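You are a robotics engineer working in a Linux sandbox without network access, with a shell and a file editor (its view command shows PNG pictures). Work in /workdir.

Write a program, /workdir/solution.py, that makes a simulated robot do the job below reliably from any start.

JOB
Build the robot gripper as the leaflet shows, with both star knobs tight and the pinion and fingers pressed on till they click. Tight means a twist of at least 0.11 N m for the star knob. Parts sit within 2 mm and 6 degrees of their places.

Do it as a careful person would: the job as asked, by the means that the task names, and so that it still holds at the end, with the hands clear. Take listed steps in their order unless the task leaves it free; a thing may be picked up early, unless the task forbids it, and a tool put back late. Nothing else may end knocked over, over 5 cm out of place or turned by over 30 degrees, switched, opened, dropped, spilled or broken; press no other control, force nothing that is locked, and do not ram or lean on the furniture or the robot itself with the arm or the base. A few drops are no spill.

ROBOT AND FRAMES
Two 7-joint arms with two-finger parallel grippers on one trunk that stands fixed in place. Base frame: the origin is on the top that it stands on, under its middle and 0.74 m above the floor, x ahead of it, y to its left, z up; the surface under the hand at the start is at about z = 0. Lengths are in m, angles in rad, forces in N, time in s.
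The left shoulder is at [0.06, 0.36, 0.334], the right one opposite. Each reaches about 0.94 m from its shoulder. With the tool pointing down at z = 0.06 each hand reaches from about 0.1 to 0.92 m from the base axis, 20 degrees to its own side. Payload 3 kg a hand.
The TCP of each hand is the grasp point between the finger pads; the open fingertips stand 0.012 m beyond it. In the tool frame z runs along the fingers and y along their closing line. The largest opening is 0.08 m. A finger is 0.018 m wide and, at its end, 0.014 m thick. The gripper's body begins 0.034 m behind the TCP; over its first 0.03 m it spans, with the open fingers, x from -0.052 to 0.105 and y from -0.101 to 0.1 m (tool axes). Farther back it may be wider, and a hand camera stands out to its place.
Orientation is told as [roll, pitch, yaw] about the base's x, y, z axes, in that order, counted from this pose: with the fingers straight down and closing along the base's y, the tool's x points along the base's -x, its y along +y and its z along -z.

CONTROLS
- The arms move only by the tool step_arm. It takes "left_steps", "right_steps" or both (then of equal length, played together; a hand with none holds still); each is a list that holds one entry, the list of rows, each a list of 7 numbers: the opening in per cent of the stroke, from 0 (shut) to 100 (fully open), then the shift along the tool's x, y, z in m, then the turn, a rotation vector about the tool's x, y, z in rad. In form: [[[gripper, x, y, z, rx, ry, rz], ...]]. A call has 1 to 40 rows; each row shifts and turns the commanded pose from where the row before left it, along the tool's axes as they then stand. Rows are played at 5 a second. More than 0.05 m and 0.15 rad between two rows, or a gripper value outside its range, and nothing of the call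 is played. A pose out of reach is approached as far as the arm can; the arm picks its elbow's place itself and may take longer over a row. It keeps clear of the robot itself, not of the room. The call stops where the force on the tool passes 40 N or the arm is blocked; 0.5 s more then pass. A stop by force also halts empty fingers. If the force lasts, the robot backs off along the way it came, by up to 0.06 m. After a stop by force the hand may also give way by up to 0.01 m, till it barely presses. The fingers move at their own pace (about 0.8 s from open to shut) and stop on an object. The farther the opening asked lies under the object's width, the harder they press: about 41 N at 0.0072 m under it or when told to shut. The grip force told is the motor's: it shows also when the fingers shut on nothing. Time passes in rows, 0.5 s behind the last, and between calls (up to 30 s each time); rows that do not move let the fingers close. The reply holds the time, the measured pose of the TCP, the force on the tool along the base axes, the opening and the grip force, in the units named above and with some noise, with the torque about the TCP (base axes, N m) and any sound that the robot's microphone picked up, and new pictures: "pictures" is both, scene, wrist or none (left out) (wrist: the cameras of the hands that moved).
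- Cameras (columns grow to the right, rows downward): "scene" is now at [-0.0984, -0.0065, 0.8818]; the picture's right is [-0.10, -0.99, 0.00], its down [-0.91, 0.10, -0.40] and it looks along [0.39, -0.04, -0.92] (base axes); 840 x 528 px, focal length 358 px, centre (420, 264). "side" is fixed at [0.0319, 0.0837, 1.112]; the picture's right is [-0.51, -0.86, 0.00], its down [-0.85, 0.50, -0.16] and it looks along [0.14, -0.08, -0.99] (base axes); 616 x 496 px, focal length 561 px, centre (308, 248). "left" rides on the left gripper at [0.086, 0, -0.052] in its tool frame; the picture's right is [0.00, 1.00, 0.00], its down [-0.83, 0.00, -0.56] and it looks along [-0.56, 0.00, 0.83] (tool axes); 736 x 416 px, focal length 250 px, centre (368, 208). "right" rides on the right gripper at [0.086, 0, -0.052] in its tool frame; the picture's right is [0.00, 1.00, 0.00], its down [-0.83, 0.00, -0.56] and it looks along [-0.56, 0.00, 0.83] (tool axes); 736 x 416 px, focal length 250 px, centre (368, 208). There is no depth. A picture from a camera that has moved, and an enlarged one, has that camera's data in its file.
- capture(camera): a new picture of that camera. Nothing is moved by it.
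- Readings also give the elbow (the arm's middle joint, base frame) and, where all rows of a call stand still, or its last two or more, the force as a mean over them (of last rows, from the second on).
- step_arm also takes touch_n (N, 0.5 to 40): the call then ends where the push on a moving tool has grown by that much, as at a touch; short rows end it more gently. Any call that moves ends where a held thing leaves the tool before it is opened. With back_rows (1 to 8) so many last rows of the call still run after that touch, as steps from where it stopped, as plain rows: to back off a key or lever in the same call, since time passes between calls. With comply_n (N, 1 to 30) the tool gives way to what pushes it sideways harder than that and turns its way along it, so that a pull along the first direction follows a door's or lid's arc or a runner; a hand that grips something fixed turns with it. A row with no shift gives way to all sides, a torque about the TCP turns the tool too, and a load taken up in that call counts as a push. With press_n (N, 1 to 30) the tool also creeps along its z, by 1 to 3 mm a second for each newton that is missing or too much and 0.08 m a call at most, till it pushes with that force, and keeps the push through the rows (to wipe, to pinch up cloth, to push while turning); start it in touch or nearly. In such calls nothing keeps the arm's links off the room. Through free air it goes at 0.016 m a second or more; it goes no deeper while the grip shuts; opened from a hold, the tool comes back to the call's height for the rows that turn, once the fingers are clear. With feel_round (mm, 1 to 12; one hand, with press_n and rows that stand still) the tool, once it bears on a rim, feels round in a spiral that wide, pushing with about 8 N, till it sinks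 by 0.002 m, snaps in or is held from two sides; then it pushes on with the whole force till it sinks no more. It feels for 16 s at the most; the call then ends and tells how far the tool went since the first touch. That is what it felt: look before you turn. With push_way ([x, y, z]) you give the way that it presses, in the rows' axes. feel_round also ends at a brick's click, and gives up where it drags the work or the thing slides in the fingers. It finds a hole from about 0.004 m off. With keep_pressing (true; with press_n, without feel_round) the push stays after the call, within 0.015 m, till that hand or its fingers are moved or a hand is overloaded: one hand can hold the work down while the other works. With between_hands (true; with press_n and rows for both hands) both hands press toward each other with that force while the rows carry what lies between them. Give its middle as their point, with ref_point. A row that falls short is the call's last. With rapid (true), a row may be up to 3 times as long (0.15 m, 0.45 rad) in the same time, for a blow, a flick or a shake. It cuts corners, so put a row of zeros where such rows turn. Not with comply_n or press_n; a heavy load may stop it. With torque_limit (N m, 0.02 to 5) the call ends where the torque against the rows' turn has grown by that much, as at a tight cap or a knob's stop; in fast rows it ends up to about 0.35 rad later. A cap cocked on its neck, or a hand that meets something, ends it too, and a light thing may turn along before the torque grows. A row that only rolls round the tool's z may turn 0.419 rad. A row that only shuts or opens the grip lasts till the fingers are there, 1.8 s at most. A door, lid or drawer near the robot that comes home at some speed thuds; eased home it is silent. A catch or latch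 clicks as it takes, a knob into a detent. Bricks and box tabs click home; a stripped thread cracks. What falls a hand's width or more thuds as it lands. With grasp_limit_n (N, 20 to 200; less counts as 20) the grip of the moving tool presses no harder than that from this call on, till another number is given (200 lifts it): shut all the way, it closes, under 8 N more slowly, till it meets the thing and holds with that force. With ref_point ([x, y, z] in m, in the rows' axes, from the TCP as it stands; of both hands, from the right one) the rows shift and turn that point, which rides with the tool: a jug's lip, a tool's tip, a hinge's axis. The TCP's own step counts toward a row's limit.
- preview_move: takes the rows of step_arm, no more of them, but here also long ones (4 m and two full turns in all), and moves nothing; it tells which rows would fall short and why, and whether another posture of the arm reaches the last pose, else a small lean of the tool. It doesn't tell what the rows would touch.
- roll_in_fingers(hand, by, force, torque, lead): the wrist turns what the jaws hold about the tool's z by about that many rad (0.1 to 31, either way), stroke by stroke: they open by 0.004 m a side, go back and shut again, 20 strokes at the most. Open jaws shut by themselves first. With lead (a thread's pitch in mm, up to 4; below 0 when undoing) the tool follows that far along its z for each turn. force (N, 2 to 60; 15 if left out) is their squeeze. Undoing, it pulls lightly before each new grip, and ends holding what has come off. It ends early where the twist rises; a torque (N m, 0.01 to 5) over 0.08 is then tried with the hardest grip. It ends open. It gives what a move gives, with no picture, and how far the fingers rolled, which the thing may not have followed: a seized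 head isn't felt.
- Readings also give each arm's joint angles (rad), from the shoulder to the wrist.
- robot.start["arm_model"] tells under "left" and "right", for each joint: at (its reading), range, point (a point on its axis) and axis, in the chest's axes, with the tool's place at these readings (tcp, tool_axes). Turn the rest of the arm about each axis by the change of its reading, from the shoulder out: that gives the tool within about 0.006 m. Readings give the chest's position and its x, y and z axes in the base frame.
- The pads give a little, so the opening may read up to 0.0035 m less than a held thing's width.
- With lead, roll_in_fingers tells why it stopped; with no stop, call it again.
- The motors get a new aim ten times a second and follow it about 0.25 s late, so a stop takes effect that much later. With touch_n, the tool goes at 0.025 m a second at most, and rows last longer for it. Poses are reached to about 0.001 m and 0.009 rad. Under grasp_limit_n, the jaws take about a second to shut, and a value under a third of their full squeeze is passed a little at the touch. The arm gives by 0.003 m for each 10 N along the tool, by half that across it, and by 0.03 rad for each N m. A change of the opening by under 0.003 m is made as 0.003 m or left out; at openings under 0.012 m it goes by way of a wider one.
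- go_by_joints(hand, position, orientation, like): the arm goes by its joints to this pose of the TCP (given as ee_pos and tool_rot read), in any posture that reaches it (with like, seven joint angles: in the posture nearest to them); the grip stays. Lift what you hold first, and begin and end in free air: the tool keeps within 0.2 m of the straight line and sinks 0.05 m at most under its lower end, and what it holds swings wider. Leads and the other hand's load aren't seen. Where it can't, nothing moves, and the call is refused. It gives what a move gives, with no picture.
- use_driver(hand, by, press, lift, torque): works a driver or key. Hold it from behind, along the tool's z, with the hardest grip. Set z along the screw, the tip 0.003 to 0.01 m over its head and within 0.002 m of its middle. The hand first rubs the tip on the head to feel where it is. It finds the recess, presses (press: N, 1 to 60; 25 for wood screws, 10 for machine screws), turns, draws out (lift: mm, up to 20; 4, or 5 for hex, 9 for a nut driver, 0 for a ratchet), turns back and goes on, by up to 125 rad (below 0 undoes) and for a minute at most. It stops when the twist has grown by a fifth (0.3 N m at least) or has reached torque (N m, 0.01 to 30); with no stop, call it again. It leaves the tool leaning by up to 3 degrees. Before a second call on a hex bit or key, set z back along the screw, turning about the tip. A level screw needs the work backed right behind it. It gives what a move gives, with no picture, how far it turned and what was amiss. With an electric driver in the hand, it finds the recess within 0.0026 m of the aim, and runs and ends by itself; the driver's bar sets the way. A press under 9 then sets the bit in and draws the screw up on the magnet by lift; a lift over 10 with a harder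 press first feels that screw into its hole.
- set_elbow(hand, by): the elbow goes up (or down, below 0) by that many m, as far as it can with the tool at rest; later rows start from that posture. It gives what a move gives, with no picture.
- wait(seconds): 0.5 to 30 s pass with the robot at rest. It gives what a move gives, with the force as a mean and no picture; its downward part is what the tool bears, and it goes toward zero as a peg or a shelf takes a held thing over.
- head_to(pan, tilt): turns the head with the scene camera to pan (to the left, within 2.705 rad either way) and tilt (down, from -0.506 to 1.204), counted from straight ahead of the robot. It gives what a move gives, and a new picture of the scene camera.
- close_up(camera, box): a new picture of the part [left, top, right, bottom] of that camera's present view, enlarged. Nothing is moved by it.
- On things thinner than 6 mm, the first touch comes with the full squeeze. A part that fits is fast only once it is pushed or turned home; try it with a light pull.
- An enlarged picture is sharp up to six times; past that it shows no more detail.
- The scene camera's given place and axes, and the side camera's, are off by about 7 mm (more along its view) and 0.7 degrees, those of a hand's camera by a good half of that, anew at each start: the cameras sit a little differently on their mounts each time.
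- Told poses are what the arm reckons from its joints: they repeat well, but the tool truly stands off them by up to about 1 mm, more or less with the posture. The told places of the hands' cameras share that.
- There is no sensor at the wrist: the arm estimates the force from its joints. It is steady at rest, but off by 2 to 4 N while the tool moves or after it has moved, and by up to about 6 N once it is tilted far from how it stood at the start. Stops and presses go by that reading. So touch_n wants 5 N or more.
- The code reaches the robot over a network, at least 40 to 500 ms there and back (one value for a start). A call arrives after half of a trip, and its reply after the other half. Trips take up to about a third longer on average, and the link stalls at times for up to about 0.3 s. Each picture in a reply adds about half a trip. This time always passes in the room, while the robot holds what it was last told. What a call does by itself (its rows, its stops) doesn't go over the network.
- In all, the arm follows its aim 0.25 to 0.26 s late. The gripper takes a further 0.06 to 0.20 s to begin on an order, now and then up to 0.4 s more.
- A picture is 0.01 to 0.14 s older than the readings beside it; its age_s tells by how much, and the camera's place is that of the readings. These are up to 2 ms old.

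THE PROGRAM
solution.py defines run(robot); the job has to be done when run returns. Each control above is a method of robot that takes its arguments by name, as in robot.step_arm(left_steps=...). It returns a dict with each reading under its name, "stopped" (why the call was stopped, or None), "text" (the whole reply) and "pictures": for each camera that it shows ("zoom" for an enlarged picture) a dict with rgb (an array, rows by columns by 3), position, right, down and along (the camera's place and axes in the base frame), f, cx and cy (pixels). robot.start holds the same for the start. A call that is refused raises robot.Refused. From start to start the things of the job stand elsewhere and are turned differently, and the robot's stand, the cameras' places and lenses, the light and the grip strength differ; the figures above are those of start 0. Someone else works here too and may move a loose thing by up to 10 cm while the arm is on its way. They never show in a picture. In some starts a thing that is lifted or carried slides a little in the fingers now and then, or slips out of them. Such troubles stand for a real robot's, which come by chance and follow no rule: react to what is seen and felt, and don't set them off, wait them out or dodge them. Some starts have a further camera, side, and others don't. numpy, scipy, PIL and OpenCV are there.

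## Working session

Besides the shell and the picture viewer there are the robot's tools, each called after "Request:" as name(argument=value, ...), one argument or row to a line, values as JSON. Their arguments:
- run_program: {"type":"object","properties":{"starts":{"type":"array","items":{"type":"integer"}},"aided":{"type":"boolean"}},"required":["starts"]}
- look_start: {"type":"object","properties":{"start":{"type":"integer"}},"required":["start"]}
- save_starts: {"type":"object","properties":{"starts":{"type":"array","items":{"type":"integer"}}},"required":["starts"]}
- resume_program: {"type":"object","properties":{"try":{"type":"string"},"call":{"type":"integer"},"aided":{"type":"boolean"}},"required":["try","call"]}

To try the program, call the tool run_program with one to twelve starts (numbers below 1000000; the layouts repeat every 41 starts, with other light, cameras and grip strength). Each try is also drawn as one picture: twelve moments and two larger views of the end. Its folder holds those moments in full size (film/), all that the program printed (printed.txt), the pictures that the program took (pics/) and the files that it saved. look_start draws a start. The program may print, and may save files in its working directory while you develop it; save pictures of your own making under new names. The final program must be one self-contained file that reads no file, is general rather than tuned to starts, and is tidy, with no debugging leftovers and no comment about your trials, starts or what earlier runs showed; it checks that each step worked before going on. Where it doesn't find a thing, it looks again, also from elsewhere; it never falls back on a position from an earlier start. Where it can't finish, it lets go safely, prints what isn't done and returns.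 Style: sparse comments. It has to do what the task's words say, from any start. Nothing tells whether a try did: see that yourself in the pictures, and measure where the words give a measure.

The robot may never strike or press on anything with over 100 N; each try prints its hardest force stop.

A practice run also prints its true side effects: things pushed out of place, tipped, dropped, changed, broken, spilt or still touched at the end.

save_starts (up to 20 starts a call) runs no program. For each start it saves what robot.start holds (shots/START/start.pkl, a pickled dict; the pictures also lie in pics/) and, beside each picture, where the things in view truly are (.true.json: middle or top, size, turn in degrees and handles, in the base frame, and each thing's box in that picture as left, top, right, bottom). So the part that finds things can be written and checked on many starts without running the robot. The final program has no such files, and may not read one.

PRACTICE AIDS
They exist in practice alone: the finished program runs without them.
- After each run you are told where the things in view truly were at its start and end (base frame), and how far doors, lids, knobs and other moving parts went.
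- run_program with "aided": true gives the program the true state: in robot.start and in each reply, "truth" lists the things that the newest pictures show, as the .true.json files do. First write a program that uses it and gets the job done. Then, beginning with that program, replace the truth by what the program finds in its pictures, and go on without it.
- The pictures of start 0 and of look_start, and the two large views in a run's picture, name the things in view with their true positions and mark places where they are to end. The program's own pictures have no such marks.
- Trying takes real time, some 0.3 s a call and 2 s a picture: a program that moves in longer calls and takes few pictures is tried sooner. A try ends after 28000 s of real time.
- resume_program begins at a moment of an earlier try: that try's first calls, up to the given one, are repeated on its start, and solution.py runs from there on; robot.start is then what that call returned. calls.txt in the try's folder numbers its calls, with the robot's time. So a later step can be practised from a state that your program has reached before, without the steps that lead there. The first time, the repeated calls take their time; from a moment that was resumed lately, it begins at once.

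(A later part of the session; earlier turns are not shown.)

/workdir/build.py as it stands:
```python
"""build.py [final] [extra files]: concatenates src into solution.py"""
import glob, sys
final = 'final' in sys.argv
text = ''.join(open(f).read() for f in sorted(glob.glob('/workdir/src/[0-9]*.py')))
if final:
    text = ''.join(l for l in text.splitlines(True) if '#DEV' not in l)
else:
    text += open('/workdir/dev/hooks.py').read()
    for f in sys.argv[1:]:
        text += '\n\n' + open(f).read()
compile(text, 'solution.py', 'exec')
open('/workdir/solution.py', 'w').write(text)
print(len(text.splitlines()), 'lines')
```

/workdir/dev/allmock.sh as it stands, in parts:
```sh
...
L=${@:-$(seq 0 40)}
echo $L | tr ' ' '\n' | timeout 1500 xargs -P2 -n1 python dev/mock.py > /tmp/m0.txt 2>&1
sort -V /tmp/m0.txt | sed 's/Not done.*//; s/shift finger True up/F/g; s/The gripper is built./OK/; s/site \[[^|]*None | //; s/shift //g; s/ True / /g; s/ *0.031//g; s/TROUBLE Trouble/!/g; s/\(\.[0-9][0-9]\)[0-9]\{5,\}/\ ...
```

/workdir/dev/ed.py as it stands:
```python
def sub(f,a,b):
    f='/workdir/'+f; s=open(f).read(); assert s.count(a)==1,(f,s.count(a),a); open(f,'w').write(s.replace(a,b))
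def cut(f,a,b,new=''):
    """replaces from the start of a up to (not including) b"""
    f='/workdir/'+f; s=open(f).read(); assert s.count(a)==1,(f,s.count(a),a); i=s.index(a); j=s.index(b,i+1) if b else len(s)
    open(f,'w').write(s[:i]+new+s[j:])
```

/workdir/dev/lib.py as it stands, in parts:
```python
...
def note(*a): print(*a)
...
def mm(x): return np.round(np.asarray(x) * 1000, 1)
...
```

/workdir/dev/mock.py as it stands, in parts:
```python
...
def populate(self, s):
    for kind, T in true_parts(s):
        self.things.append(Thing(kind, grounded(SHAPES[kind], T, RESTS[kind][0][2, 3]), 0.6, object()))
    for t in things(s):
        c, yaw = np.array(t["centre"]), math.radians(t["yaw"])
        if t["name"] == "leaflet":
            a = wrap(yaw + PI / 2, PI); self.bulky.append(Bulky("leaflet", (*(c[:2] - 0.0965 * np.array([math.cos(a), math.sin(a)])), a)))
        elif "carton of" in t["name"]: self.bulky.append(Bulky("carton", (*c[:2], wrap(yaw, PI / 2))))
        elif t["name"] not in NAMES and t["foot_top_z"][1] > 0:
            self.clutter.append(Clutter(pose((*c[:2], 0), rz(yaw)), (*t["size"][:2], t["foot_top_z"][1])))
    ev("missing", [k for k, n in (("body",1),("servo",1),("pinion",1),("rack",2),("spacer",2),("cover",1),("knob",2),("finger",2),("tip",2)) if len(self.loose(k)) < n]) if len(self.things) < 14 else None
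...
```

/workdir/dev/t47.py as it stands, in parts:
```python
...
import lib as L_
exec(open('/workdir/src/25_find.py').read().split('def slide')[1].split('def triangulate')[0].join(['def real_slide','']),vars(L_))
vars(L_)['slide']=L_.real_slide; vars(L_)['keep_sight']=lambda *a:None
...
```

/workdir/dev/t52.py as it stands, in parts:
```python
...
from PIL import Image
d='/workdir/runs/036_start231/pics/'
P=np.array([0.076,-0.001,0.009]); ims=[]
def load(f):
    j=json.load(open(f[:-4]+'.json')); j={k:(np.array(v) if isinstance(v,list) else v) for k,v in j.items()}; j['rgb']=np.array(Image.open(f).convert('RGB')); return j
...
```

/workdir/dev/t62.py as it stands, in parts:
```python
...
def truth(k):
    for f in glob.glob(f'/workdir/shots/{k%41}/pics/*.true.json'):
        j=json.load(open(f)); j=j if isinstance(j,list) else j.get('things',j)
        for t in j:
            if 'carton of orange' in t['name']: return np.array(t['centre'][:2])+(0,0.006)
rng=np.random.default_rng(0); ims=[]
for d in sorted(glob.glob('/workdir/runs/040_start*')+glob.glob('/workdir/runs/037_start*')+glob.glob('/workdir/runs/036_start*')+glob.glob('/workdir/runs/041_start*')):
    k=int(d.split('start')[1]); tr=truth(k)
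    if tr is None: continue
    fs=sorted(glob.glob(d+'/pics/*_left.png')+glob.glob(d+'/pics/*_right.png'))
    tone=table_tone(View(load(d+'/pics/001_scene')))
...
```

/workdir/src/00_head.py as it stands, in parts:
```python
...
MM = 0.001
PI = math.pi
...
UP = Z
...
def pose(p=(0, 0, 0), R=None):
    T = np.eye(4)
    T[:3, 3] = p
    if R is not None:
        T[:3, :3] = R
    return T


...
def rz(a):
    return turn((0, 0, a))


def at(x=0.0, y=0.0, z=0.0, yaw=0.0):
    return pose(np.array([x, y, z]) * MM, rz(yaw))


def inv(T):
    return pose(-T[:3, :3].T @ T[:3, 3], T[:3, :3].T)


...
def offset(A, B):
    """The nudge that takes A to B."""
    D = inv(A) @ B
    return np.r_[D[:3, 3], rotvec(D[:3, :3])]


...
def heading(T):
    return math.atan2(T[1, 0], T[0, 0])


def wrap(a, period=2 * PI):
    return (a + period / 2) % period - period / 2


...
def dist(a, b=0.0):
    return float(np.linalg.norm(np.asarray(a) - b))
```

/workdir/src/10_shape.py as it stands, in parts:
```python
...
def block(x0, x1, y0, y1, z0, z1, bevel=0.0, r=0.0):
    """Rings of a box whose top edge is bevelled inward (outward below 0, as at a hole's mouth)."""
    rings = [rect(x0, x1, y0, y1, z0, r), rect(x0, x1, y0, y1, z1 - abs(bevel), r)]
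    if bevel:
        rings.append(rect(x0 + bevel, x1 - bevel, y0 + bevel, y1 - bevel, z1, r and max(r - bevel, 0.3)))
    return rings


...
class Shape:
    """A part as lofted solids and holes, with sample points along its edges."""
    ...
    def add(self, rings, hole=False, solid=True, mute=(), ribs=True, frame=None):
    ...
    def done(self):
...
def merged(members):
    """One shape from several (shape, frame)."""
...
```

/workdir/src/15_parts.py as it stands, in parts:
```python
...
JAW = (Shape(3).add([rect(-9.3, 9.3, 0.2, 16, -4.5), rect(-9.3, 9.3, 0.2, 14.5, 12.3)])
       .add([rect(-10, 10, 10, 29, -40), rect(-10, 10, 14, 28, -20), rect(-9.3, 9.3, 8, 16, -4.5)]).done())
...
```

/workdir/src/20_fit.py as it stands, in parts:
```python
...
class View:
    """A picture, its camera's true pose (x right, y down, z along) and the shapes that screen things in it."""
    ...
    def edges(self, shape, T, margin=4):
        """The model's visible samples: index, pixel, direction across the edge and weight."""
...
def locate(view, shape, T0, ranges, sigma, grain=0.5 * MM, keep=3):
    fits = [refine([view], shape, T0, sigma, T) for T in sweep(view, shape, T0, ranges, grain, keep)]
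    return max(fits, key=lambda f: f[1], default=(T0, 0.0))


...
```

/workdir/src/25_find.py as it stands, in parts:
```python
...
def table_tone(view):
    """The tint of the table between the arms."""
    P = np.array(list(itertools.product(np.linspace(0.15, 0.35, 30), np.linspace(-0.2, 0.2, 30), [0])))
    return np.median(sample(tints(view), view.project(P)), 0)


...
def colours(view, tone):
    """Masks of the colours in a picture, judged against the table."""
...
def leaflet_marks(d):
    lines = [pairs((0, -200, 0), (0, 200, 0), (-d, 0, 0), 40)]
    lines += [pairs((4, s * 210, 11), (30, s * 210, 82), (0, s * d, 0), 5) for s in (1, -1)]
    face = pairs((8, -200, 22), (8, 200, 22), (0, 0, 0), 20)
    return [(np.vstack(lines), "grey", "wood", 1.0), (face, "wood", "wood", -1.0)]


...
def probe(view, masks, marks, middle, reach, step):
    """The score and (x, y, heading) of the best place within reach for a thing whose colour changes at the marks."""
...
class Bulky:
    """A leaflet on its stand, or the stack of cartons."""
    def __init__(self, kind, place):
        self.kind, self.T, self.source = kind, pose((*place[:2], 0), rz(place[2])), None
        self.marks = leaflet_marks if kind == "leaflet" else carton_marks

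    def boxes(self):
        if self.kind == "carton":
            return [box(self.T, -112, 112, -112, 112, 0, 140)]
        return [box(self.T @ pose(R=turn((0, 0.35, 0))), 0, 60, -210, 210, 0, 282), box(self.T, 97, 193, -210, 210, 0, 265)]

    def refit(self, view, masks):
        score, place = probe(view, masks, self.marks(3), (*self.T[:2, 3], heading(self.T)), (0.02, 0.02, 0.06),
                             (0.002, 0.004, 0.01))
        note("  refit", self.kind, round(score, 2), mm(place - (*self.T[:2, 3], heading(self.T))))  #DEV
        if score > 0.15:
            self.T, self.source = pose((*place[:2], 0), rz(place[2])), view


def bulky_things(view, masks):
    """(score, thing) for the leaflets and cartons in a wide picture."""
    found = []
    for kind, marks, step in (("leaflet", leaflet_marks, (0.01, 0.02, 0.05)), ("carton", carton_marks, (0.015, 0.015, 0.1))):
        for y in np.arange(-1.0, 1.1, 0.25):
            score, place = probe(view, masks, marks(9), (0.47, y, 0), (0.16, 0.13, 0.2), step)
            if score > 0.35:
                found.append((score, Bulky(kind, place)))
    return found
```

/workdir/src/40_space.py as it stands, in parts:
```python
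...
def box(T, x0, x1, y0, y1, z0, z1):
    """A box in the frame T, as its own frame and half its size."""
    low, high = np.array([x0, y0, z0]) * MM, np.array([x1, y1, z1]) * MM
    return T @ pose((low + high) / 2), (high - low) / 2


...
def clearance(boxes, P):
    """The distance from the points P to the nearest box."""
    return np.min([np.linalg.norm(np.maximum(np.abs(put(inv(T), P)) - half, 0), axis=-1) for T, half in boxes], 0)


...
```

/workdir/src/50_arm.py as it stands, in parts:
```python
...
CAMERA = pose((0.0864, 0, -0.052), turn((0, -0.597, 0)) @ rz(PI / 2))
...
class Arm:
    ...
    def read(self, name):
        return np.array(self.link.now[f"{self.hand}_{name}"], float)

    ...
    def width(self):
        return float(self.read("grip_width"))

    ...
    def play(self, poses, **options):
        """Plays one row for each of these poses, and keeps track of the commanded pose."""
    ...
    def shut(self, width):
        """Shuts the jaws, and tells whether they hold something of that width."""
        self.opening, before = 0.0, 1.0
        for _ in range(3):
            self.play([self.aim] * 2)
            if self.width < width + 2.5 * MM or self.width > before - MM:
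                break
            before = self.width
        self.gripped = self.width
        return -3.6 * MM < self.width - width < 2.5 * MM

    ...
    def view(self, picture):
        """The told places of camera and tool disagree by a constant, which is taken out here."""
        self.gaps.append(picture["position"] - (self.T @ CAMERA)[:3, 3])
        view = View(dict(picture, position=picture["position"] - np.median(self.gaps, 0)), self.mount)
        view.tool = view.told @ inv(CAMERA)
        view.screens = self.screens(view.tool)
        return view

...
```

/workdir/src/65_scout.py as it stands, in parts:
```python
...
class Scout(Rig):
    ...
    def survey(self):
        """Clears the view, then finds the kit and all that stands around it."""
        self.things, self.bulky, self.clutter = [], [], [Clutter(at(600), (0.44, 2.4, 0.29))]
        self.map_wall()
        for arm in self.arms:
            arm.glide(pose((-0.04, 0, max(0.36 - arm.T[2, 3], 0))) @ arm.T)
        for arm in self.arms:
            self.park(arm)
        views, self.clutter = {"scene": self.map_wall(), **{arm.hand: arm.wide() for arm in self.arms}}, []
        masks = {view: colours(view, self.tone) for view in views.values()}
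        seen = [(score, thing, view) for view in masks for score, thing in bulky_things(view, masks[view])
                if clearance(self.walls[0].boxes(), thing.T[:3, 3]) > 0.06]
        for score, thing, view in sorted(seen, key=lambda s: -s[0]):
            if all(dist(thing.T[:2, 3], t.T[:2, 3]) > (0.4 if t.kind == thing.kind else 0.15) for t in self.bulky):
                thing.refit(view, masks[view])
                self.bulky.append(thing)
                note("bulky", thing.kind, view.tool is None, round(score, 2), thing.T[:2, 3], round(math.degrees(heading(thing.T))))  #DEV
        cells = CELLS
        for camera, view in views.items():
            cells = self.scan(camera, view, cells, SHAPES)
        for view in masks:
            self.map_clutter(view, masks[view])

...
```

```bash
cd /workdir && python - <<'E'
import sys; sys.path.insert(0,'dev')
from ed import sub
sub('src/25_find.py','''            return [box(self.T, -112, 112, -112, 112, 0, 140)]''','''            return [box(self.T @ F, -112, 112, -112, 112, 0, 72) for F in CARTONS]''')
sub('src/25_find.py','''        self.marks = leaflet_marks if kind == "leaflet" else carton_marks
''','')
sub('src/25_find.py','''        score, place = probe(view, masks, self.marks(3), (*self.T[:2, 3], heading(self.T)), (0.02, 0.02, 0.06),
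                             (0.002, 0.004, 0.01))
        note("  refit", self.kind, round(score, 2), mm(place - (*self.T[:2, 3], heading(self.T))))  #DEV
        if score > 0.15:
            self.T, self.source = pose((*place[:2], 0), rz(place[2])), view
''','''        """Measures the leaflet anew by its colours, the cartons by their edges."""
        if self.kind == "carton":
            T = self.T
            for r, spin in ((0.026, 0.03 if self.source else 0.18), (0.008, 0.02)):
                T, score = locate(view, STACK, T, (r, r, 0, 0, 0, spin), (0.02, 0.02, 0, 0, 0, spin), 2 * MM)
            sure = score > 0.35 and len(view.edges(STACK, T)[0]) > 80
        else:
            score, place = probe(view, masks, leaflet_marks(3), (*self.T[:2, 3], heading(self.T)), (0.02, 0.02, 0.06),
                                 (0.002, 0.004, 0.01))
            T, sure = pose((*place[:2], 0), rz(place[2])), score > 0.15
        note("  refit", self.kind, round(score, 2), sure, mm(offset(self.T, T)), T[:2, 3], round(math.degrees(heading(T)), 1))  #DEV
        if sure:
            self.T, self.source = T, view
''')
E
sed -n 86,123p src/15_parts.py; cat > dev/t63.py <<'E'
from lib import *
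import os,time
def truth(k):
    for f in glob.glob(f'/workdir/shots/{k%41}/pics/*.true.json'):
        j=json.load(open(f)); j=j if isinstance(j,list) else j.get('things',j)
        for t in j:
            if 'carton of orange' in t['name']: return np.array(t['centre'][:2])+(0,0.006)
import lib
last=[]
lib.note=lambda *a:last.append(a)
rng=np.random.default_rng(0); ims=[]; res=[]
for d in sorted(glob.glob('/workdir/runs/040_start*')+glob.glob('/workdir/runs/037_start*')+glob.glob('/workdir/runs/036_start*')+glob.glob('/workdir/runs/041_start*')):
    k=int(d.split('start')[1]); tr=truth(k)
    if tr is None: continue
    fs=sorted(glob.glob(d+'/pics/*_left.png')+glob.glob(d+'/pics/*_right.png')+glob.glob(d+'/pics/00[78]_scene.png'))
    true=Bulky('carton',(*tr,math.radians(-2)))
    for f in fs:
        n=int(os.path.basename(f).split('_')[0]); survey=n<20
        if n==0 or survey and 'left' in f or ('036_start231' in d and n>480): continue
        v=View(load(f[:-4])); tool=v.told@inv(CAMERA)
        if 'scene' not in f:
            if not survey and clearance(true.boxes(),tool[:3,3]-UP*0.02)>0.14: continue
            v.screens=[(JAW, tool @ pose(R=rz(a)) @ pose((0, 0.04 if survey else 0.016, 0))) for a in (0, PI)]
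        p0=np.r_[tr+rng.uniform(-0.018,0.018,2),math.radians(-2+rng.uniform(-1,1)*(9 if survey else 1.5))]
        b=Bulky('carton',p0); b.source=None if survey else True
        b.refit(v,None); _,_,s,sure,_,xy,yaw=last[-1]
        e=lambda p:np.round(np.r_[(p[:2]-tr)*1000,math.degrees(p[2])+2])
        res.append((survey,'scene' in f,s,f"{d[-9:]} {os.path.basename(f)[:-4]} {s} {sure} {e(np.r_[xy,math.radians(yaw)])} n{len(v.edges(STACK,b.T)[0])}"))
res.sort()
for k in range(0,len(res),3): print(' | '.join(r[3].ljust(55) for r in res[k:k+3]))
E
```

```text
          "tip": tip_shape()}

JAW = (Shape(3).add([rect(-9.3, 9.3, 0.2, 16, -4.5), rect(-9.3, 9.3, 0.2, 14.5, 12.3)])
       .add([rect(-10, 10, 10, 29, -40), rect(-10, 10, 14, 28, -20), rect(-9.3, 9.3, 8, 16, -4.5)]).done())
BULK = {"body": [(-74, 74, -28, 28, 0, 37), (61.5, 66.5, -2.5, 2.5, 37, 60), (-66.5, -61.5, -2.5, 2.5, 37, 60)],
        "servo": [(-27, 27, -10, 10, 0, 34), (7, 13, -3, 3, 34, 41)],
        "pinion": [(-12.5, 12.5, -12.5, 12.5, 0, 8)],
        "rack": [(-36, 36, -5.1, 8.3, 0, 17), (24, 36, -3.5, 3.5, 17, 36)],
        "spacer": [(-6, 6, -6, 6, 0, 18)],
        "cover": [(-74, 74, -28, 28, 0, 5)],
        "knob": [(-10, 10, -10, 10, 0, 13)],
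        "finger": [(-8.5, 8.5, -8, 26.5, 0, 16), (-4, 4, -7, 7, 16, 56)],
        "tip": [(-7.4, 7.4, -10.3, 10.3, 0, 28)]}
SPINS = {"pinion": 16, "spacer": 16, "knob": 6, "tip": 2, "cover": 2}
SIDES = {"body": (Y, -Y), "servo": (Y, -Y, X, -X, -Z), "pinion": (X + Y / 5, -Z), "rack": (Y, -Y, -Z), "spacer": (X,),
         "knob": (Y, -Z), "finger": (X, -X, Y, -Y), "tip": (X, Y, -Z)}


def grounded(shape, T, height=0.0):
    """T, raised or lowered till the shape's lowest corner is at that height."""
    return lifted(T, height - put(T, shape.corners)[:, 2].min())


def rests(kind):
    """The poses in which a part can lie on the table, upright first."""
    shape, bulk = SHAPES[kind], np.array(BULK[kind]).reshape(-1, 3, 2) * MM
    centre = np.average(bulk.mean(2), 0, np.diff(bulk).prod((1, 2)))
    hull = planes(shape.corners)
    feet = centre - (hull[:, :3] @ centre + hull[:, 3])[:, None] * hull[:, :3]
    stable = hull[(feet @ hull[:, :3].T + hull[:, 3]).max(1) < 1e-6]
    found = [at(z=12), at()] if kind == "cover" else [at()]
    for side in SIDES.get(kind, ()):
        *down, height = stable[(stable[:, :3] @ side).argmin()]
        found.append(pose(-height * UP, Rotation.align_vectors([-UP], [down])[0].as_matrix()))
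    return found


RESTS = {kind: rests(kind) for kind in SHAPES}
```

```bash
cd /workdir && python - <<'E'
import sys,re; sys.path.insert(0,'dev')
from ed import sub
sub('src/15_parts.py','JAW = (Shape(3)','''CARTONS = (at(), at(0, -6, 70, 0.12))
STACK = merged([(Shape(3).add(block(-105, 105, -105, 105, 0, 70)).done(), F) for F in CARTONS])
JAW = (Shape(3)''')
E
cd dev && time python t63.py
```

```text
_start202 311_right 0.0 False [ 4. -4.  2.] n0          | _start231 459_right 0.0 False [-17.   8.  -2.] n38      | _start256 500_right 0.0 False [12. -3.  1.] n2         
start1005 370_left 0.0 False [17.  3. -0.] n0           | start1010 436_right 0.15 False [18. 51. -0.] n66        | start1007 638_right 0.2 False [ -5. -11.  -2.] n383    
_start247 649_right 0.25 False [ 23. -20.   2.] n238    | start1000 296_right 0.25 False [ 6. -9. -1.] n273       | _start203 558_right 0.29 False [ 23. -12.   3.] n198   
_start210 316_left 0.29 False [-6.  1.  0.] n535        | _start222 502_right 0.3 False [ 4. -1.  0.] n259        | start1006 388_left 0.33 False [4. 8. 3.] n132          
_start246 488_left 0.35 True [ 1.  3. -0.] n383         | start1000 301_right 0.35 False [ 4. -4.  0.] n278       | start1007 699_left 0.35 False [-9.  8.  2.] n239       
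start1002 573_left 0.36 True [10. 10.  4.] n279         | start1007 637_left 0.36 True [-5. 18. -1.] n97          | _start247 584_right 0.4 True [11. -2.  0.] n195        
_start256 888_left 0.4 True [-1.  7. -1.] n131          | _start260 596_left 0.42 True [-8.  8. -2.] n182         | _start210 674_left 0.43 True [-6.  5.  1.] n233        
_start246 504_left 0.43 True [-10. -10.  -2.] n147      | _start247 219_right 0.43 True [ 10. -11.  -1.] n110     | start1007 633_right 0.44 True [-4. -3. -0.] n295       
start1001 497_right 0.46 True [ 14. -20.   1.] n190     | start1007 690_left 0.46 True [-11.  14.  -2.] n191      | start1007 628_right 0.48 True [-4. -2. -1.] n301       
start1009 522_right 0.48 True [ 1. -7.  1.] n442        | start1009 513_right 0.49 True [ 3. -5. -0.] n455        | start1010 432_right 0.49 True [-8.  6.  1.] n296       
_start236 349_left 0.5 True [ 1. -2. -0.] n277          | _start202 315_right 0.55 False [-3.  2. -0.] n82        | _start203 570_left 0.56 True [ 7. -6. -1.] n227        
start1007 646_left 0.56 True [4. 6. 1.] n98             | start1009 516_right 0.57 True [-4. -2. -0.] n513        | _start222 498_right 0.58 True [-1. -4.  0.] n198       
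_start231 357_right 0.58 True [1. 4. 0.] n525           | _start231 472_right 0.58 True [1. 4. 0.] n525           | _start201 544_left 0.6 True [1. 4. 0.] n143            
_start201 388_left 0.62 True [2. 1. 0.] n213            | _start202 132_right 0.63 True [ 1. -1. -0.] n215        | _start231 450_left 0.63 True [1. 4. 0.] n318           
_start202 124_right 0.65 True [-2. -1. -0.] n139        | _start231 361_right 0.66 True [ 3. -1.  1.] n661        | _start231 440_right 0.66 True [4. 0. 0.] n267          
_start231 476_right 0.7 True [ 3. -0.  1.] n660         | _start210 320_left 0.75 True [1. 1. 0.] n120            | start1010 010_right 0.45 True [-1.  3.  1.] n567       
_start236 009_right 0.46 True [0. 2. 0.] n525           | start1000 009_right 0.47 True [-2. -2. -0.] n525        | _start256 009_right 0.48 True [-2. -3.  0.] n526       
start1002 010_right 0.48 True [ 6. -0.  0.] n483        | start1005 009_right 0.5 True [ 2. -2. -0.] n484         | _start247 010_right 0.52 True [ 2. -4. -0.] n563       
_start202 010_right 0.53 True [2. 1. 0.] n568           | _start201 009_right 0.54 True [3. 6. 0.] n490           | start1007 009_right 0.55 True [-5. -0. -0.] n527       
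_start203 009_right 0.56 True [ 8. -1.  0.] n527        | _start210 010_right 0.56 True [ 8. -3.  0.] n727        | start1007 009_right 0.59 True [-5. -0. -0.] n526       
_start222 012_right 0.6 True [ 3. -2. -0.] n562         | _start260 010_right 0.6 True [ 3. -1.  0.] n530         | start1009 009_right 0.61 True [-4. -2.  0.] n527       
_start231 010_right 0.63 True [5. 3. 0.] n556           | _start231 010_right 0.63 True [5. 3. 0.] n557           | start1001 010_right 0.64 True [ 6. -5.  0.] n556       
start1006 009_right 0.65 True [0. 0. 0.] n530           | start1006 009_right 0.67 True [-0.  0.  0.] n530        | _start246 009_right 0.71 True [-1. -2.  0.] n534       
_start204 009_right 0.74 True [-0.  2.  0.] n534        | _start260 008_scene 0.39 True [ 10. -10.  -0.] n792     | _start236 007_scene 0.46 True [-17.   3.   2.] n791    
_start201 007_scene 0.48 True [-5. 12.  1.] n789        | _start246 007_scene 0.48 True [-16.   9.  -0.] n791     | _start247 008_scene 0.48 True [ 2. 12.  0.] n792       
_start203 007_scene 0.49 True [ 0. 19.  0.] n791        | start1001 008_scene 0.5 True [16. -8.  0.] n792         | start1006 007_scene 0.52 True [  7. -12.   0.] n792    
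start1005 007_scene 0.53 True [-1.  9.  0.] n784        | start1006 007_scene 0.53 True [  7. -12.   0.] n792     | start1007 007_scene 0.53 True [ 14. -23.  -1.] n791    
start1007 007_scene 0.53 True [ 14. -23.  -1.] n791     | start1010 008_scene 0.53 True [ 6. -1. -0.] n792        | start1002 008_scene 0.54 True [ -7. -21.  -0.] n789    
_start202 008_scene 0.55 True [  3. -15.   0.] n792     | _start256 007_scene 0.55 True [ 16. -18.   0.] n791     | _start204 007_scene 0.56 True [-4.  4. -0.] n791       
start1000 007_scene 0.57 True [5. 2. 0.] n791           | _start231 008_scene 0.62 True [ 2. -3. -1.] n792        | _start231 008_scene 0.63 True [ 2. -3. -1.] n792       
_start210 008_scene 0.65 True [-1. -1.  0.] n782        | start1009 007_scene 0.65 True [-1.  6.  1.] n791       
real	0m28.961s
user	0m37.315s
sys	0m1.639s
```

```bash
cd /workdir && python - <<'E'
import sys,re; sys.path.insert(0,'dev')
from ed import sub
s=open('src/25_find.py').read()
a=s.index('    def refit(self, view, masks):'); b=s.index('def bulky_things')
s=s[:a]+'''    def refit(self, view, masks, spin=0.03):
        """Measures the cartons anew by their edges, a leaflet by its colours."""
        if self.kind == "carton":
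            T = self.T
            for r, a in ((0.026, spin), (0.008, 0.02)):
                T, score = locate(view, STACK, T, (r, r, 0, 0, 0, a), (0.02, 0.02, 0, 0, 0, a), 2 * MM)
            note("  refit carton", round(score, 2), len(view.edges(STACK, T)[0]), T[:2, 3], round(math.degrees(heading(T)), 1))  #DEV
            if score > 0.4 and len(view.edges(STACK, T)[0]) > 220:
                self.T = T
        else:
            score, place = probe(view, masks, leaflet_marks(3), (*self.T[:2, 3], heading(self.T)), (0.02, 0.02, 0.06),
                                 (0.002, 0.004, 0.01))
            note("  refit leaflet", round(score, 2), mm(place - (*self.T[:2, 3], heading(self.T))))  #DEV
            if score > 0.15:
                self.T, self.source = pose((*place[:2], 0), rz(place[2])), view


'''+s[b:]
open('src/25_find.py','w').write(s)
sub('src/65_scout.py','''                thing.refit(view, masks[view])
                self.bulky.append(thing)
''','''                nearest_last = sorted(masks, key=lambda v: -dist(v.eye, thing.T[:3, 3]))
                for sight in nearest_last if thing.kind == "carton" else [view]:
                    thing.refit(sight, masks[sight], 0.18)
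                self.bulky.append(thing)
''')
sub('src/50_arm.py','''        """Shuts the jaws, and tells whether they hold something of that width."""
        self.opening, before = 0.0, 1.0
''','''        """Shuts the jaws, lightly at first, and tells whether they hold something of that width."""
        if width > 0.012:
            self.opening = width - 2 * MM
            self.play([self.aim] * 2)
        self.opening, before = 0.0, 1.0
''')
sub('dev/mock.py','''elif "carton of" in t["name"]: self.bulky.append(Bulky("carton", (*c[:2], wrap(yaw, PI / 2))))''','''elif "carton of" in t["name"]: self.bulky.append(Bulky("carton", (c[0], c[1] + 0.006 * ("orange" in t["name"]), -0.035)))''')
E
cat dev/allmock.sh; cat > dev/t64.py <<'E'
from lib import *
import os,lib
def truth(k):
    for f in glob.glob(f'/workdir/shots/{k%41}/pics/*.true.json'):
        j=json.load(open(f)); j=j if isinstance(j,list) else j.get('things',j)
        for t in j:
            if 'carton of orange' in t['name']: return np.array(t['centre'][:2])+(0,0.006)
last=[]; lib.note=lambda *a:last.append(a)
for d in sorted(glob.glob('/workdir/runs/040_start*')+glob.glob('/workdir/runs/037_start*')):
    k=int(d.split('start')[1]); tr=truth(k)
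    fs=[f for f in sorted(glob.glob(d+'/pics/00[5-9]_*.png')+glob.glob(d+'/pics/01[0-2]_*.png')) if 'zoom' not in f]
    views=[View(load(f[:-4])) for f in fs]; tone=table_tone(views[0])
    for v in views[1:]: v.screens=[(JAW, v.told@inv(CAMERA) @ pose(R=rz(a)) @ pose((0, 0.04, 0))) for a in (0, PI)]
    masks={v:colours(v,tone) for v in views}
    seen=[(s,t) for v in views for s,t in bulky_things(v,masks[v]) if t.kind=='carton']
    if not seen: print(d[-9:],'none',tr); continue
    t=max(seen,key=lambda s:s[0])[1]; last.clear()
    for v in sorted(views,key=lambda v:-dist(v.eye,t.T[:3,3])): t.refit(v,masks[v],0.18)
    print(d[-9:],np.round(t.T[:2,3],3),round(math.degrees(heading(t.T)),1),'err',None if tr is None else mm(t.T[:2,3]-tr),[(l[1],l[2]) for l in last])
E
cd dev && time python t64.py
```

```text
cd /workdir
L=${@:-$(seq 0 40)}
echo $L | tr ' ' '\n' | timeout 1500 xargs -P2 -n1 python dev/mock.py > /tmp/m0.txt 2>&1
sort -V /tmp/m0.txt | sed 's/Not done.*//; s/shift finger True up/F/g; s/The gripper is built./OK/; s/site \[[^|]*None | //; s/shift //g; s/ True / /g; s/ *0.031//g; s/TROUBLE Trouble/!/g; s/\(\.[0-9][0-9]\)[0-9]\{5,\}/\1/g; s/  */ /g; s/Stopped, since.*/STOP/' | cut -c1-380
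_start200 [ 0.473 -0.443] -2.6 err None [(np.float64(0.67), 789), (0.0, 0), (np.float64(0.3), 501)]
_start214 [ 0.413 -0.518] -1.6 err None [(0.0, 0), (np.float64(0.47), 791), (np.float64(0.61), 480)]
_start231 [ 0.465 -0.617] -1.7 err [5.  3.1] [(0.0, 0), (np.float64(0.62), 792), (np.float64(0.63), 556)]
_start246 [ 0.459 -0.572] -1.9 err [-1.1 -1.9] [(0.0, 0), (np.float64(0.48), 791), (np.float64(0.71), 534)]
_start247 [ 0.462 -0.624] -2.1 err [ 2.  -4.5] [(0.0, 0), (np.float64(0.48), 792), (np.float64(0.53), 563)]
_start254 [ 0.461 -0.519] -2.2 err None [(0.0, 0), (np.float64(0.56), 791), (np.float64(0.51), 526)]
_start256 [ 0.458 -0.523] -2.0 err [-1.7 -3.2] [(0.0, 0), (np.float64(0.55), 791), (np.float64(0.47), 526)]
_start259 [ 0.414 -0.469] -2.0 err None [(np.float64(0.6), 791), (0.0, 0), (np.float64(0.46), 481)]
_start260 [ 0.413 -0.571] -2.0 err [ 2.8 -0.5] [(0.0, 0), (np.float64(0.39), 792), (np.float64(0.59), 530)]
_start261 [ 0.408 -0.464] -1.8 err None [(np.float64(0.44), 790), (0.0, 0), (np.float64(0.52), 480)]
_start278 [ 0.463 -0.421] -2.5 err None [(np.float64(0.68), 789), (0.0, 0), (np.float64(0.47), 483)]
_start279 [ 0.458 -0.431] -2.0 err None [(np.float64(0.51), 789), (0.0, 0), (np.float64(0.49), 474)]
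start1000 [ 0.458 -0.522] -2.2 err [-2.3 -1.6] [(np.float64(0.57), 791), (0.0, 0), (np.float64(0.47), 525)]
start1001 [ 0.467 -0.625] -1.8 err [ 6.5 -5.4] [(0.0, 0), (np.float64(0.5), 792), (np.float64(0.64), 556)]
start1002 [ 0.466 -0.42 ] -1.8 err [ 6.4 -0.1] [(np.float64(0.54), 789), (0.0, 0), (np.float64(0.48), 483)]
start1003 [ 0.472 -0.328] -1.9 err None [(np.float64(0.63), 782), (0.0, 0), (np.float64(0.39), 720)]
start1004 [ 0.464 -0.424] -2.4 err None [(np.float64(0.52), 789), (0.0, 0), (np.float64(0.72), 482)]
start1005 [ 0.462 -0.422] -2.4 err [ 1.9 -2.1] [(np.float64(0.53), 784), (0.0, 0), (np.float64(0.5), 484)]
start1006 [ 0.41 -0.57] -2.0 err [0.1 0.2] [(0.0, 0), (np.float64(0.52), 792), (np.float64(0.65), 530)]
start1007 [ 0.455 -0.52 ] -2.1 err [-4.7 -0.4] [(0.0, 0), (np.float64(0.53), 791), (np.float64(0.55), 527)]
start1008 [ 0.46  -0.421] -1.8 err None [(np.float64(0.52), 784), (0.0, 0), (np.float64(0.64), 484)]
start1009 [ 0.456 -0.522] -2.0 err [-3.7 -2.2] [(np.float64(0.65), 791), (0.0, 0), (np.float64(0.61), 527)]
start1010 [ 0.458 -0.616] -0.1 err [-2.1  4. ] [(0.0, 0), (np.float64(0.53), 792), (np.float64(0.47), 569)]
start1011 [ 0.471 -0.42 ] -1.5 err None [(np.float64(0.61), 789), (0.0, 0), (np.float64(0.49), 482)]
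real	1m48.359s
user	1m52.705s
sys	0m1.683s
```

```bash
cd /workdir && time bash dev/allmock.sh 5 18 21 35 37 23 2>&1 | tail -30 | cut -c1-220
```

```text
L5 calls 404 t 721 short 0 cpu 45 | body [0.36 0.06] 14s | rack [0.38 0.34] 2s | F [0.2 0.17] 5s | F [ 0.19 -0.04] 4s | OK
L18 calls 440 t 775 short 0 cpu 34 | body [0.36 0.12] 5s | servo [0.38 0.34] 2s | finger [0.22 0.06] 5s | finger [ 0.32 -0.08] 4s | F [0.19 0. ] 4s | F [0.21 0.02] 5s | OK
L21 calls 439 t 784 short 0 cpu 107 | body [0.2 0.12] 6s | body False [0.2 0.12] 33s | body [0.3 0.12] 17s | !("the hands didn't get to the knob together") | F [ 0.21 -0.06] 11s | F [ 0.3 -0.07] 9s | tip [ 0.22 -0.18] 4s
L23 calls 429 t 762 short 0 cpu 55 | body [ 0.3 -0.08] 21s | rack [0.36 0.12] 5s | knob [0.4 0.04] 3s | F [0.37 0.06] 3s | finger [0.36 0.04] 5s | F [0.37 0.06] 5s | OK
L35 calls 411 t 727 short 0 cpu 52 | body [0.24 0.04] 6s | body [0.3 0.04] 30s | F [0.28 0.25] 4s | F [0.32 0.25] 4s | OK
L37 calls 448 t 793 short 0 cpu 70 | body [0.38 0.3 ] 25s | rack [0.32 0.04] 2s | knob [ 0.28 -0.04] 6s | finger [0.23 0.11] 9s | F [ 0.22 -0.09] 6s | F [0.33 0.04] 10s | tip [0.28 0.02] 4s | OK
real	3m21.793s
user	6m7.216s
sys	0m3.478s
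```

```bash
cd /workdir && grep "^L21" /tmp/m0.txt | cut -c1-900; python - <<'E'
import sys,re; sys.path.insert(0,'dev')
from ed import sub
sub('src/25_find.py','def refit(self, view, masks, spin=0.03):','def refit(self, view, masks, rough=False):')
sub('src/25_find.py','for r, a in ((0.026, spin), (0.008, 0.02)):','for r, a in ((0.04, 0.18) if rough else (0.02, 0.03), (0.008, 0.02)):')
sub('src/65_scout.py','thing.refit(sight, masks[sight], 0.18)','thing.refit(sight, masks[sight], rough=True)')
E
sed -i 's/t.refit(v,masks\[v\],0.18)/t.refit(v,masks[v],True)/; s/for d in sorted(.*/for d in ["\/workdir\/runs\/"+x for x in ("037_start200","040_start1003","040_start1011","040_start1010","040_start1007","037_start256","037_start259","040_start1002")]:/; s/\[(l\[1\],l\[2\]) for l in last\]/[(float(l[1]),l[2],l[3]) for l in last]/' dev/t64.py; (cd dev && python t64.py) & 
cd /workdir; sed -n 1,200p dev/mock.py | grep -n "glob\|src\|import" | head; grep -n "site\|TROUBLE" runs/0*_start*/log.txt 2>/dev/null | grep "start\(62\|21\|103\|185\|226\|267\)/" | cut -c1-160 | head; wait
```

```text
L21 calls 439 t 784 short 0 cpu 107 | shift body True  [0.2  0.12] 6s | shift body False  [0.2  0.12] 33s | shift body True  [0.3  0.12] 17s | TROUBLE Trouble("the hands didn't get to the knob together")  | shift finger True up [ 0.21 -0.06] 11s | shift finger True up [ 0.3  -0.07] 9s | shift tip True  [ 0.22 -0.18] 4s | shift tip True  [ 0.32 -0.12] 4s | The gripper is built.
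2:import sys, time, os
5:import lib
6:from tr import true_parts, things, start, NAMES
8:globals().update({k: v for k, v in g.items() if not k.startswith('__')})
runs/031_start62/log.txt:60:[32 t57] site [ 0.242 -0.191  0.031] 1.51 None
runs/031_start62/log.txt:80:[48 t97] site [0.2   0.12  0.031] 1.57 5.6
runs/031_start62/log.txt:144:[95 t204] TROUBLE Trouble("the jaws didn't get hold of the pinion") 
runs/031_start62/log.txt:151:[101 t209] TROUBLE Lost("the pinion isn't where it was") 
runs/031_start62/log.txt:198:[134 t256] TROUBLE Trouble("the pinion doesn't go in") 
runs/031_start62/log.txt:250:[179 t328] TROUBLE Trouble('the rack slid in the jaws') 
runs/031_start62/log.txt:407:[314 t547] TROUBLE Trouble("the hands didn't get to the knob together") 
_start200 [ 0.466 -0.408] -1.9 err None [(0.67, 789, array([ 0.473, -0.443])), (0.0, 0, array([ 0.473, -0.443])), (0.51, 485, array([ 0.466, -0.408]))]
start1003 [ 0.472 -0.328] -1.9 err None [(0.63, 782, array([ 0.472, -0.328])), (0.0, 0, array([ 0.472, -0.328])), (0.28, 587, array([ 0.455, -0.364]))]
start1011 [ 0.471 -0.42 ] -1.3 err None [(0.61, 789, array([ 0.458, -0.431])), (0.0, 0, array([ 0.458, -0.431])), (0.49, 482, array([ 0.471, -0.42 ]))]
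start1010 [ 0.458 -0.616] -0.1 err [-2.   3.9] [(0.0, 0, array([ 0.47, -0.62])), (0.53, 792, array([ 0.466, -0.621])), (0.46, 568, array([ 0.458, -0.616]))]
start1007 [ 0.455 -0.52 ] -2.1 err [-4.7 -0.4] [(0.0, 0, array([ 0.47 , -0.543])), (0.53, 791, array([ 0.474, -0.543])), (0.55, 527, array([ 0.455, -0.52 ]))]
_start256 [ 0.458 -0.523] -2.0 err [-1.7 -3.2] [(0.0, 0, array([ 0.47 , -0.543])), (0.55, 791, array([ 0.476, -0.538])), (0.47, 526, array([ 0.458, -0.523]))]
_start259 [ 0.414 -0.469] -2.0 err None [(0.6, 791, array([ 0.402, -0.477])), (0.0, 0, array([ 0.402, -0.477])), (0.46, 481, array([ 0.414, -0.469]))]
start1002 [ 0.466 -0.42 ] -1.8 err [ 6.4 -0.1] [(0.54, 789, array([ 0.453, -0.441])), (0.0, 0, array([ 0.453, -0.441])), (0.48, 483, array([ 0.466, -0.42 ]))]
```

```bash
cd /workdir && python build.py final && python -m py_compile solution.py && wc solution.py && md5sum solution.py old/final_040.py && grep -n -E "#DEV|note\(|open\(|truth|pickle|np\.load|imwrite" solution.py | head; diff <(cat old/final_040.py) solution.py
```

```text
2462 lines
  2462  15950 121333 solution.py
e9c471de33633b2d6abdb36b430337a4  solution.py
59db2bf8c98c2181e5698bc5e11b5e5f  old/final_040.py
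291a292,293
> CARTONS = (at(), at(0, -6, 70, 0.12))
> STACK = merged([(Shape(3).add(block(-105, 105, -105, 105, 0, 70)).done(), F) for F in CARTONS])
728d729
<         self.marks = leaflet_marks if kind == "leaflet" else carton_marks
732c733
<             return [box(self.T, -112, 112, -112, 112, 0, 140)]
---
>             return [box(self.T @ F, -112, 112, -112, 112, 0, 72) for F in CARTONS]
735,739c736,748
<     def refit(self, view, masks):
<         score, place = probe(view, masks, self.marks(3), (*self.T[:2, 3], heading(self.T)), (0.02, 0.02, 0.06),
<                              (0.002, 0.004, 0.01))
<         if score > 0.15:
<             self.T, self.source = pose((*place[:2], 0), rz(place[2])), view
---
>     def refit(self, view, masks, rough=False):
>         """Measures the cartons anew by their edges, a leaflet by its colours."""
>         if self.kind == "carton":
>             T = self.T
>             for r, a in ((0.04, 0.18) if rough else (0.02, 0.03), (0.008, 0.02)):
>                 T, score = locate(view, STACK, T, (r, r, 0, 0, 0, a), (0.02, 0.02, 0, 0, 0, a), 2 * MM)
>             if score > 0.4 and len(view.edges(STACK, T)[0]) > 220:
>                 self.T = T
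>         else:
>             score, place = probe(view, masks, leaflet_marks(3), (*self.T[:2, 3], heading(self.T)), (0.02, 0.02, 0.06),
>                                  (0.002, 0.004, 0.01))
>             if score > 0.15:
>                 self.T, self.source = pose((*place[:2], 0), rz(place[2])), view
1148c1157,1160
<         """Shuts the jaws, and tells whether they hold something of that width."""
---
>         """Shuts the jaws, lightly at first, and tells whether they hold something of that width."""
>         if width > 0.012:
>             self.opening = width - 2 * MM
>             self.play([self.aim] * 2)
1398c1410,1412
<                 thing.refit(view, masks[view])
---
>                 nearest_last = sorted(masks, key=lambda v: -dist(v.eye, thing.T[:3, 3]))
>                 for sight in nearest_last if thing.kind == "carton" else [view]:
>                     thing.refit(sight, masks[sight], rough=True)
```

```bash
cd /workdir && cp solution.py old/final_045.py && rm -rf old/src_045 && cp -r src old/src_045
```

```text
(no output)
```

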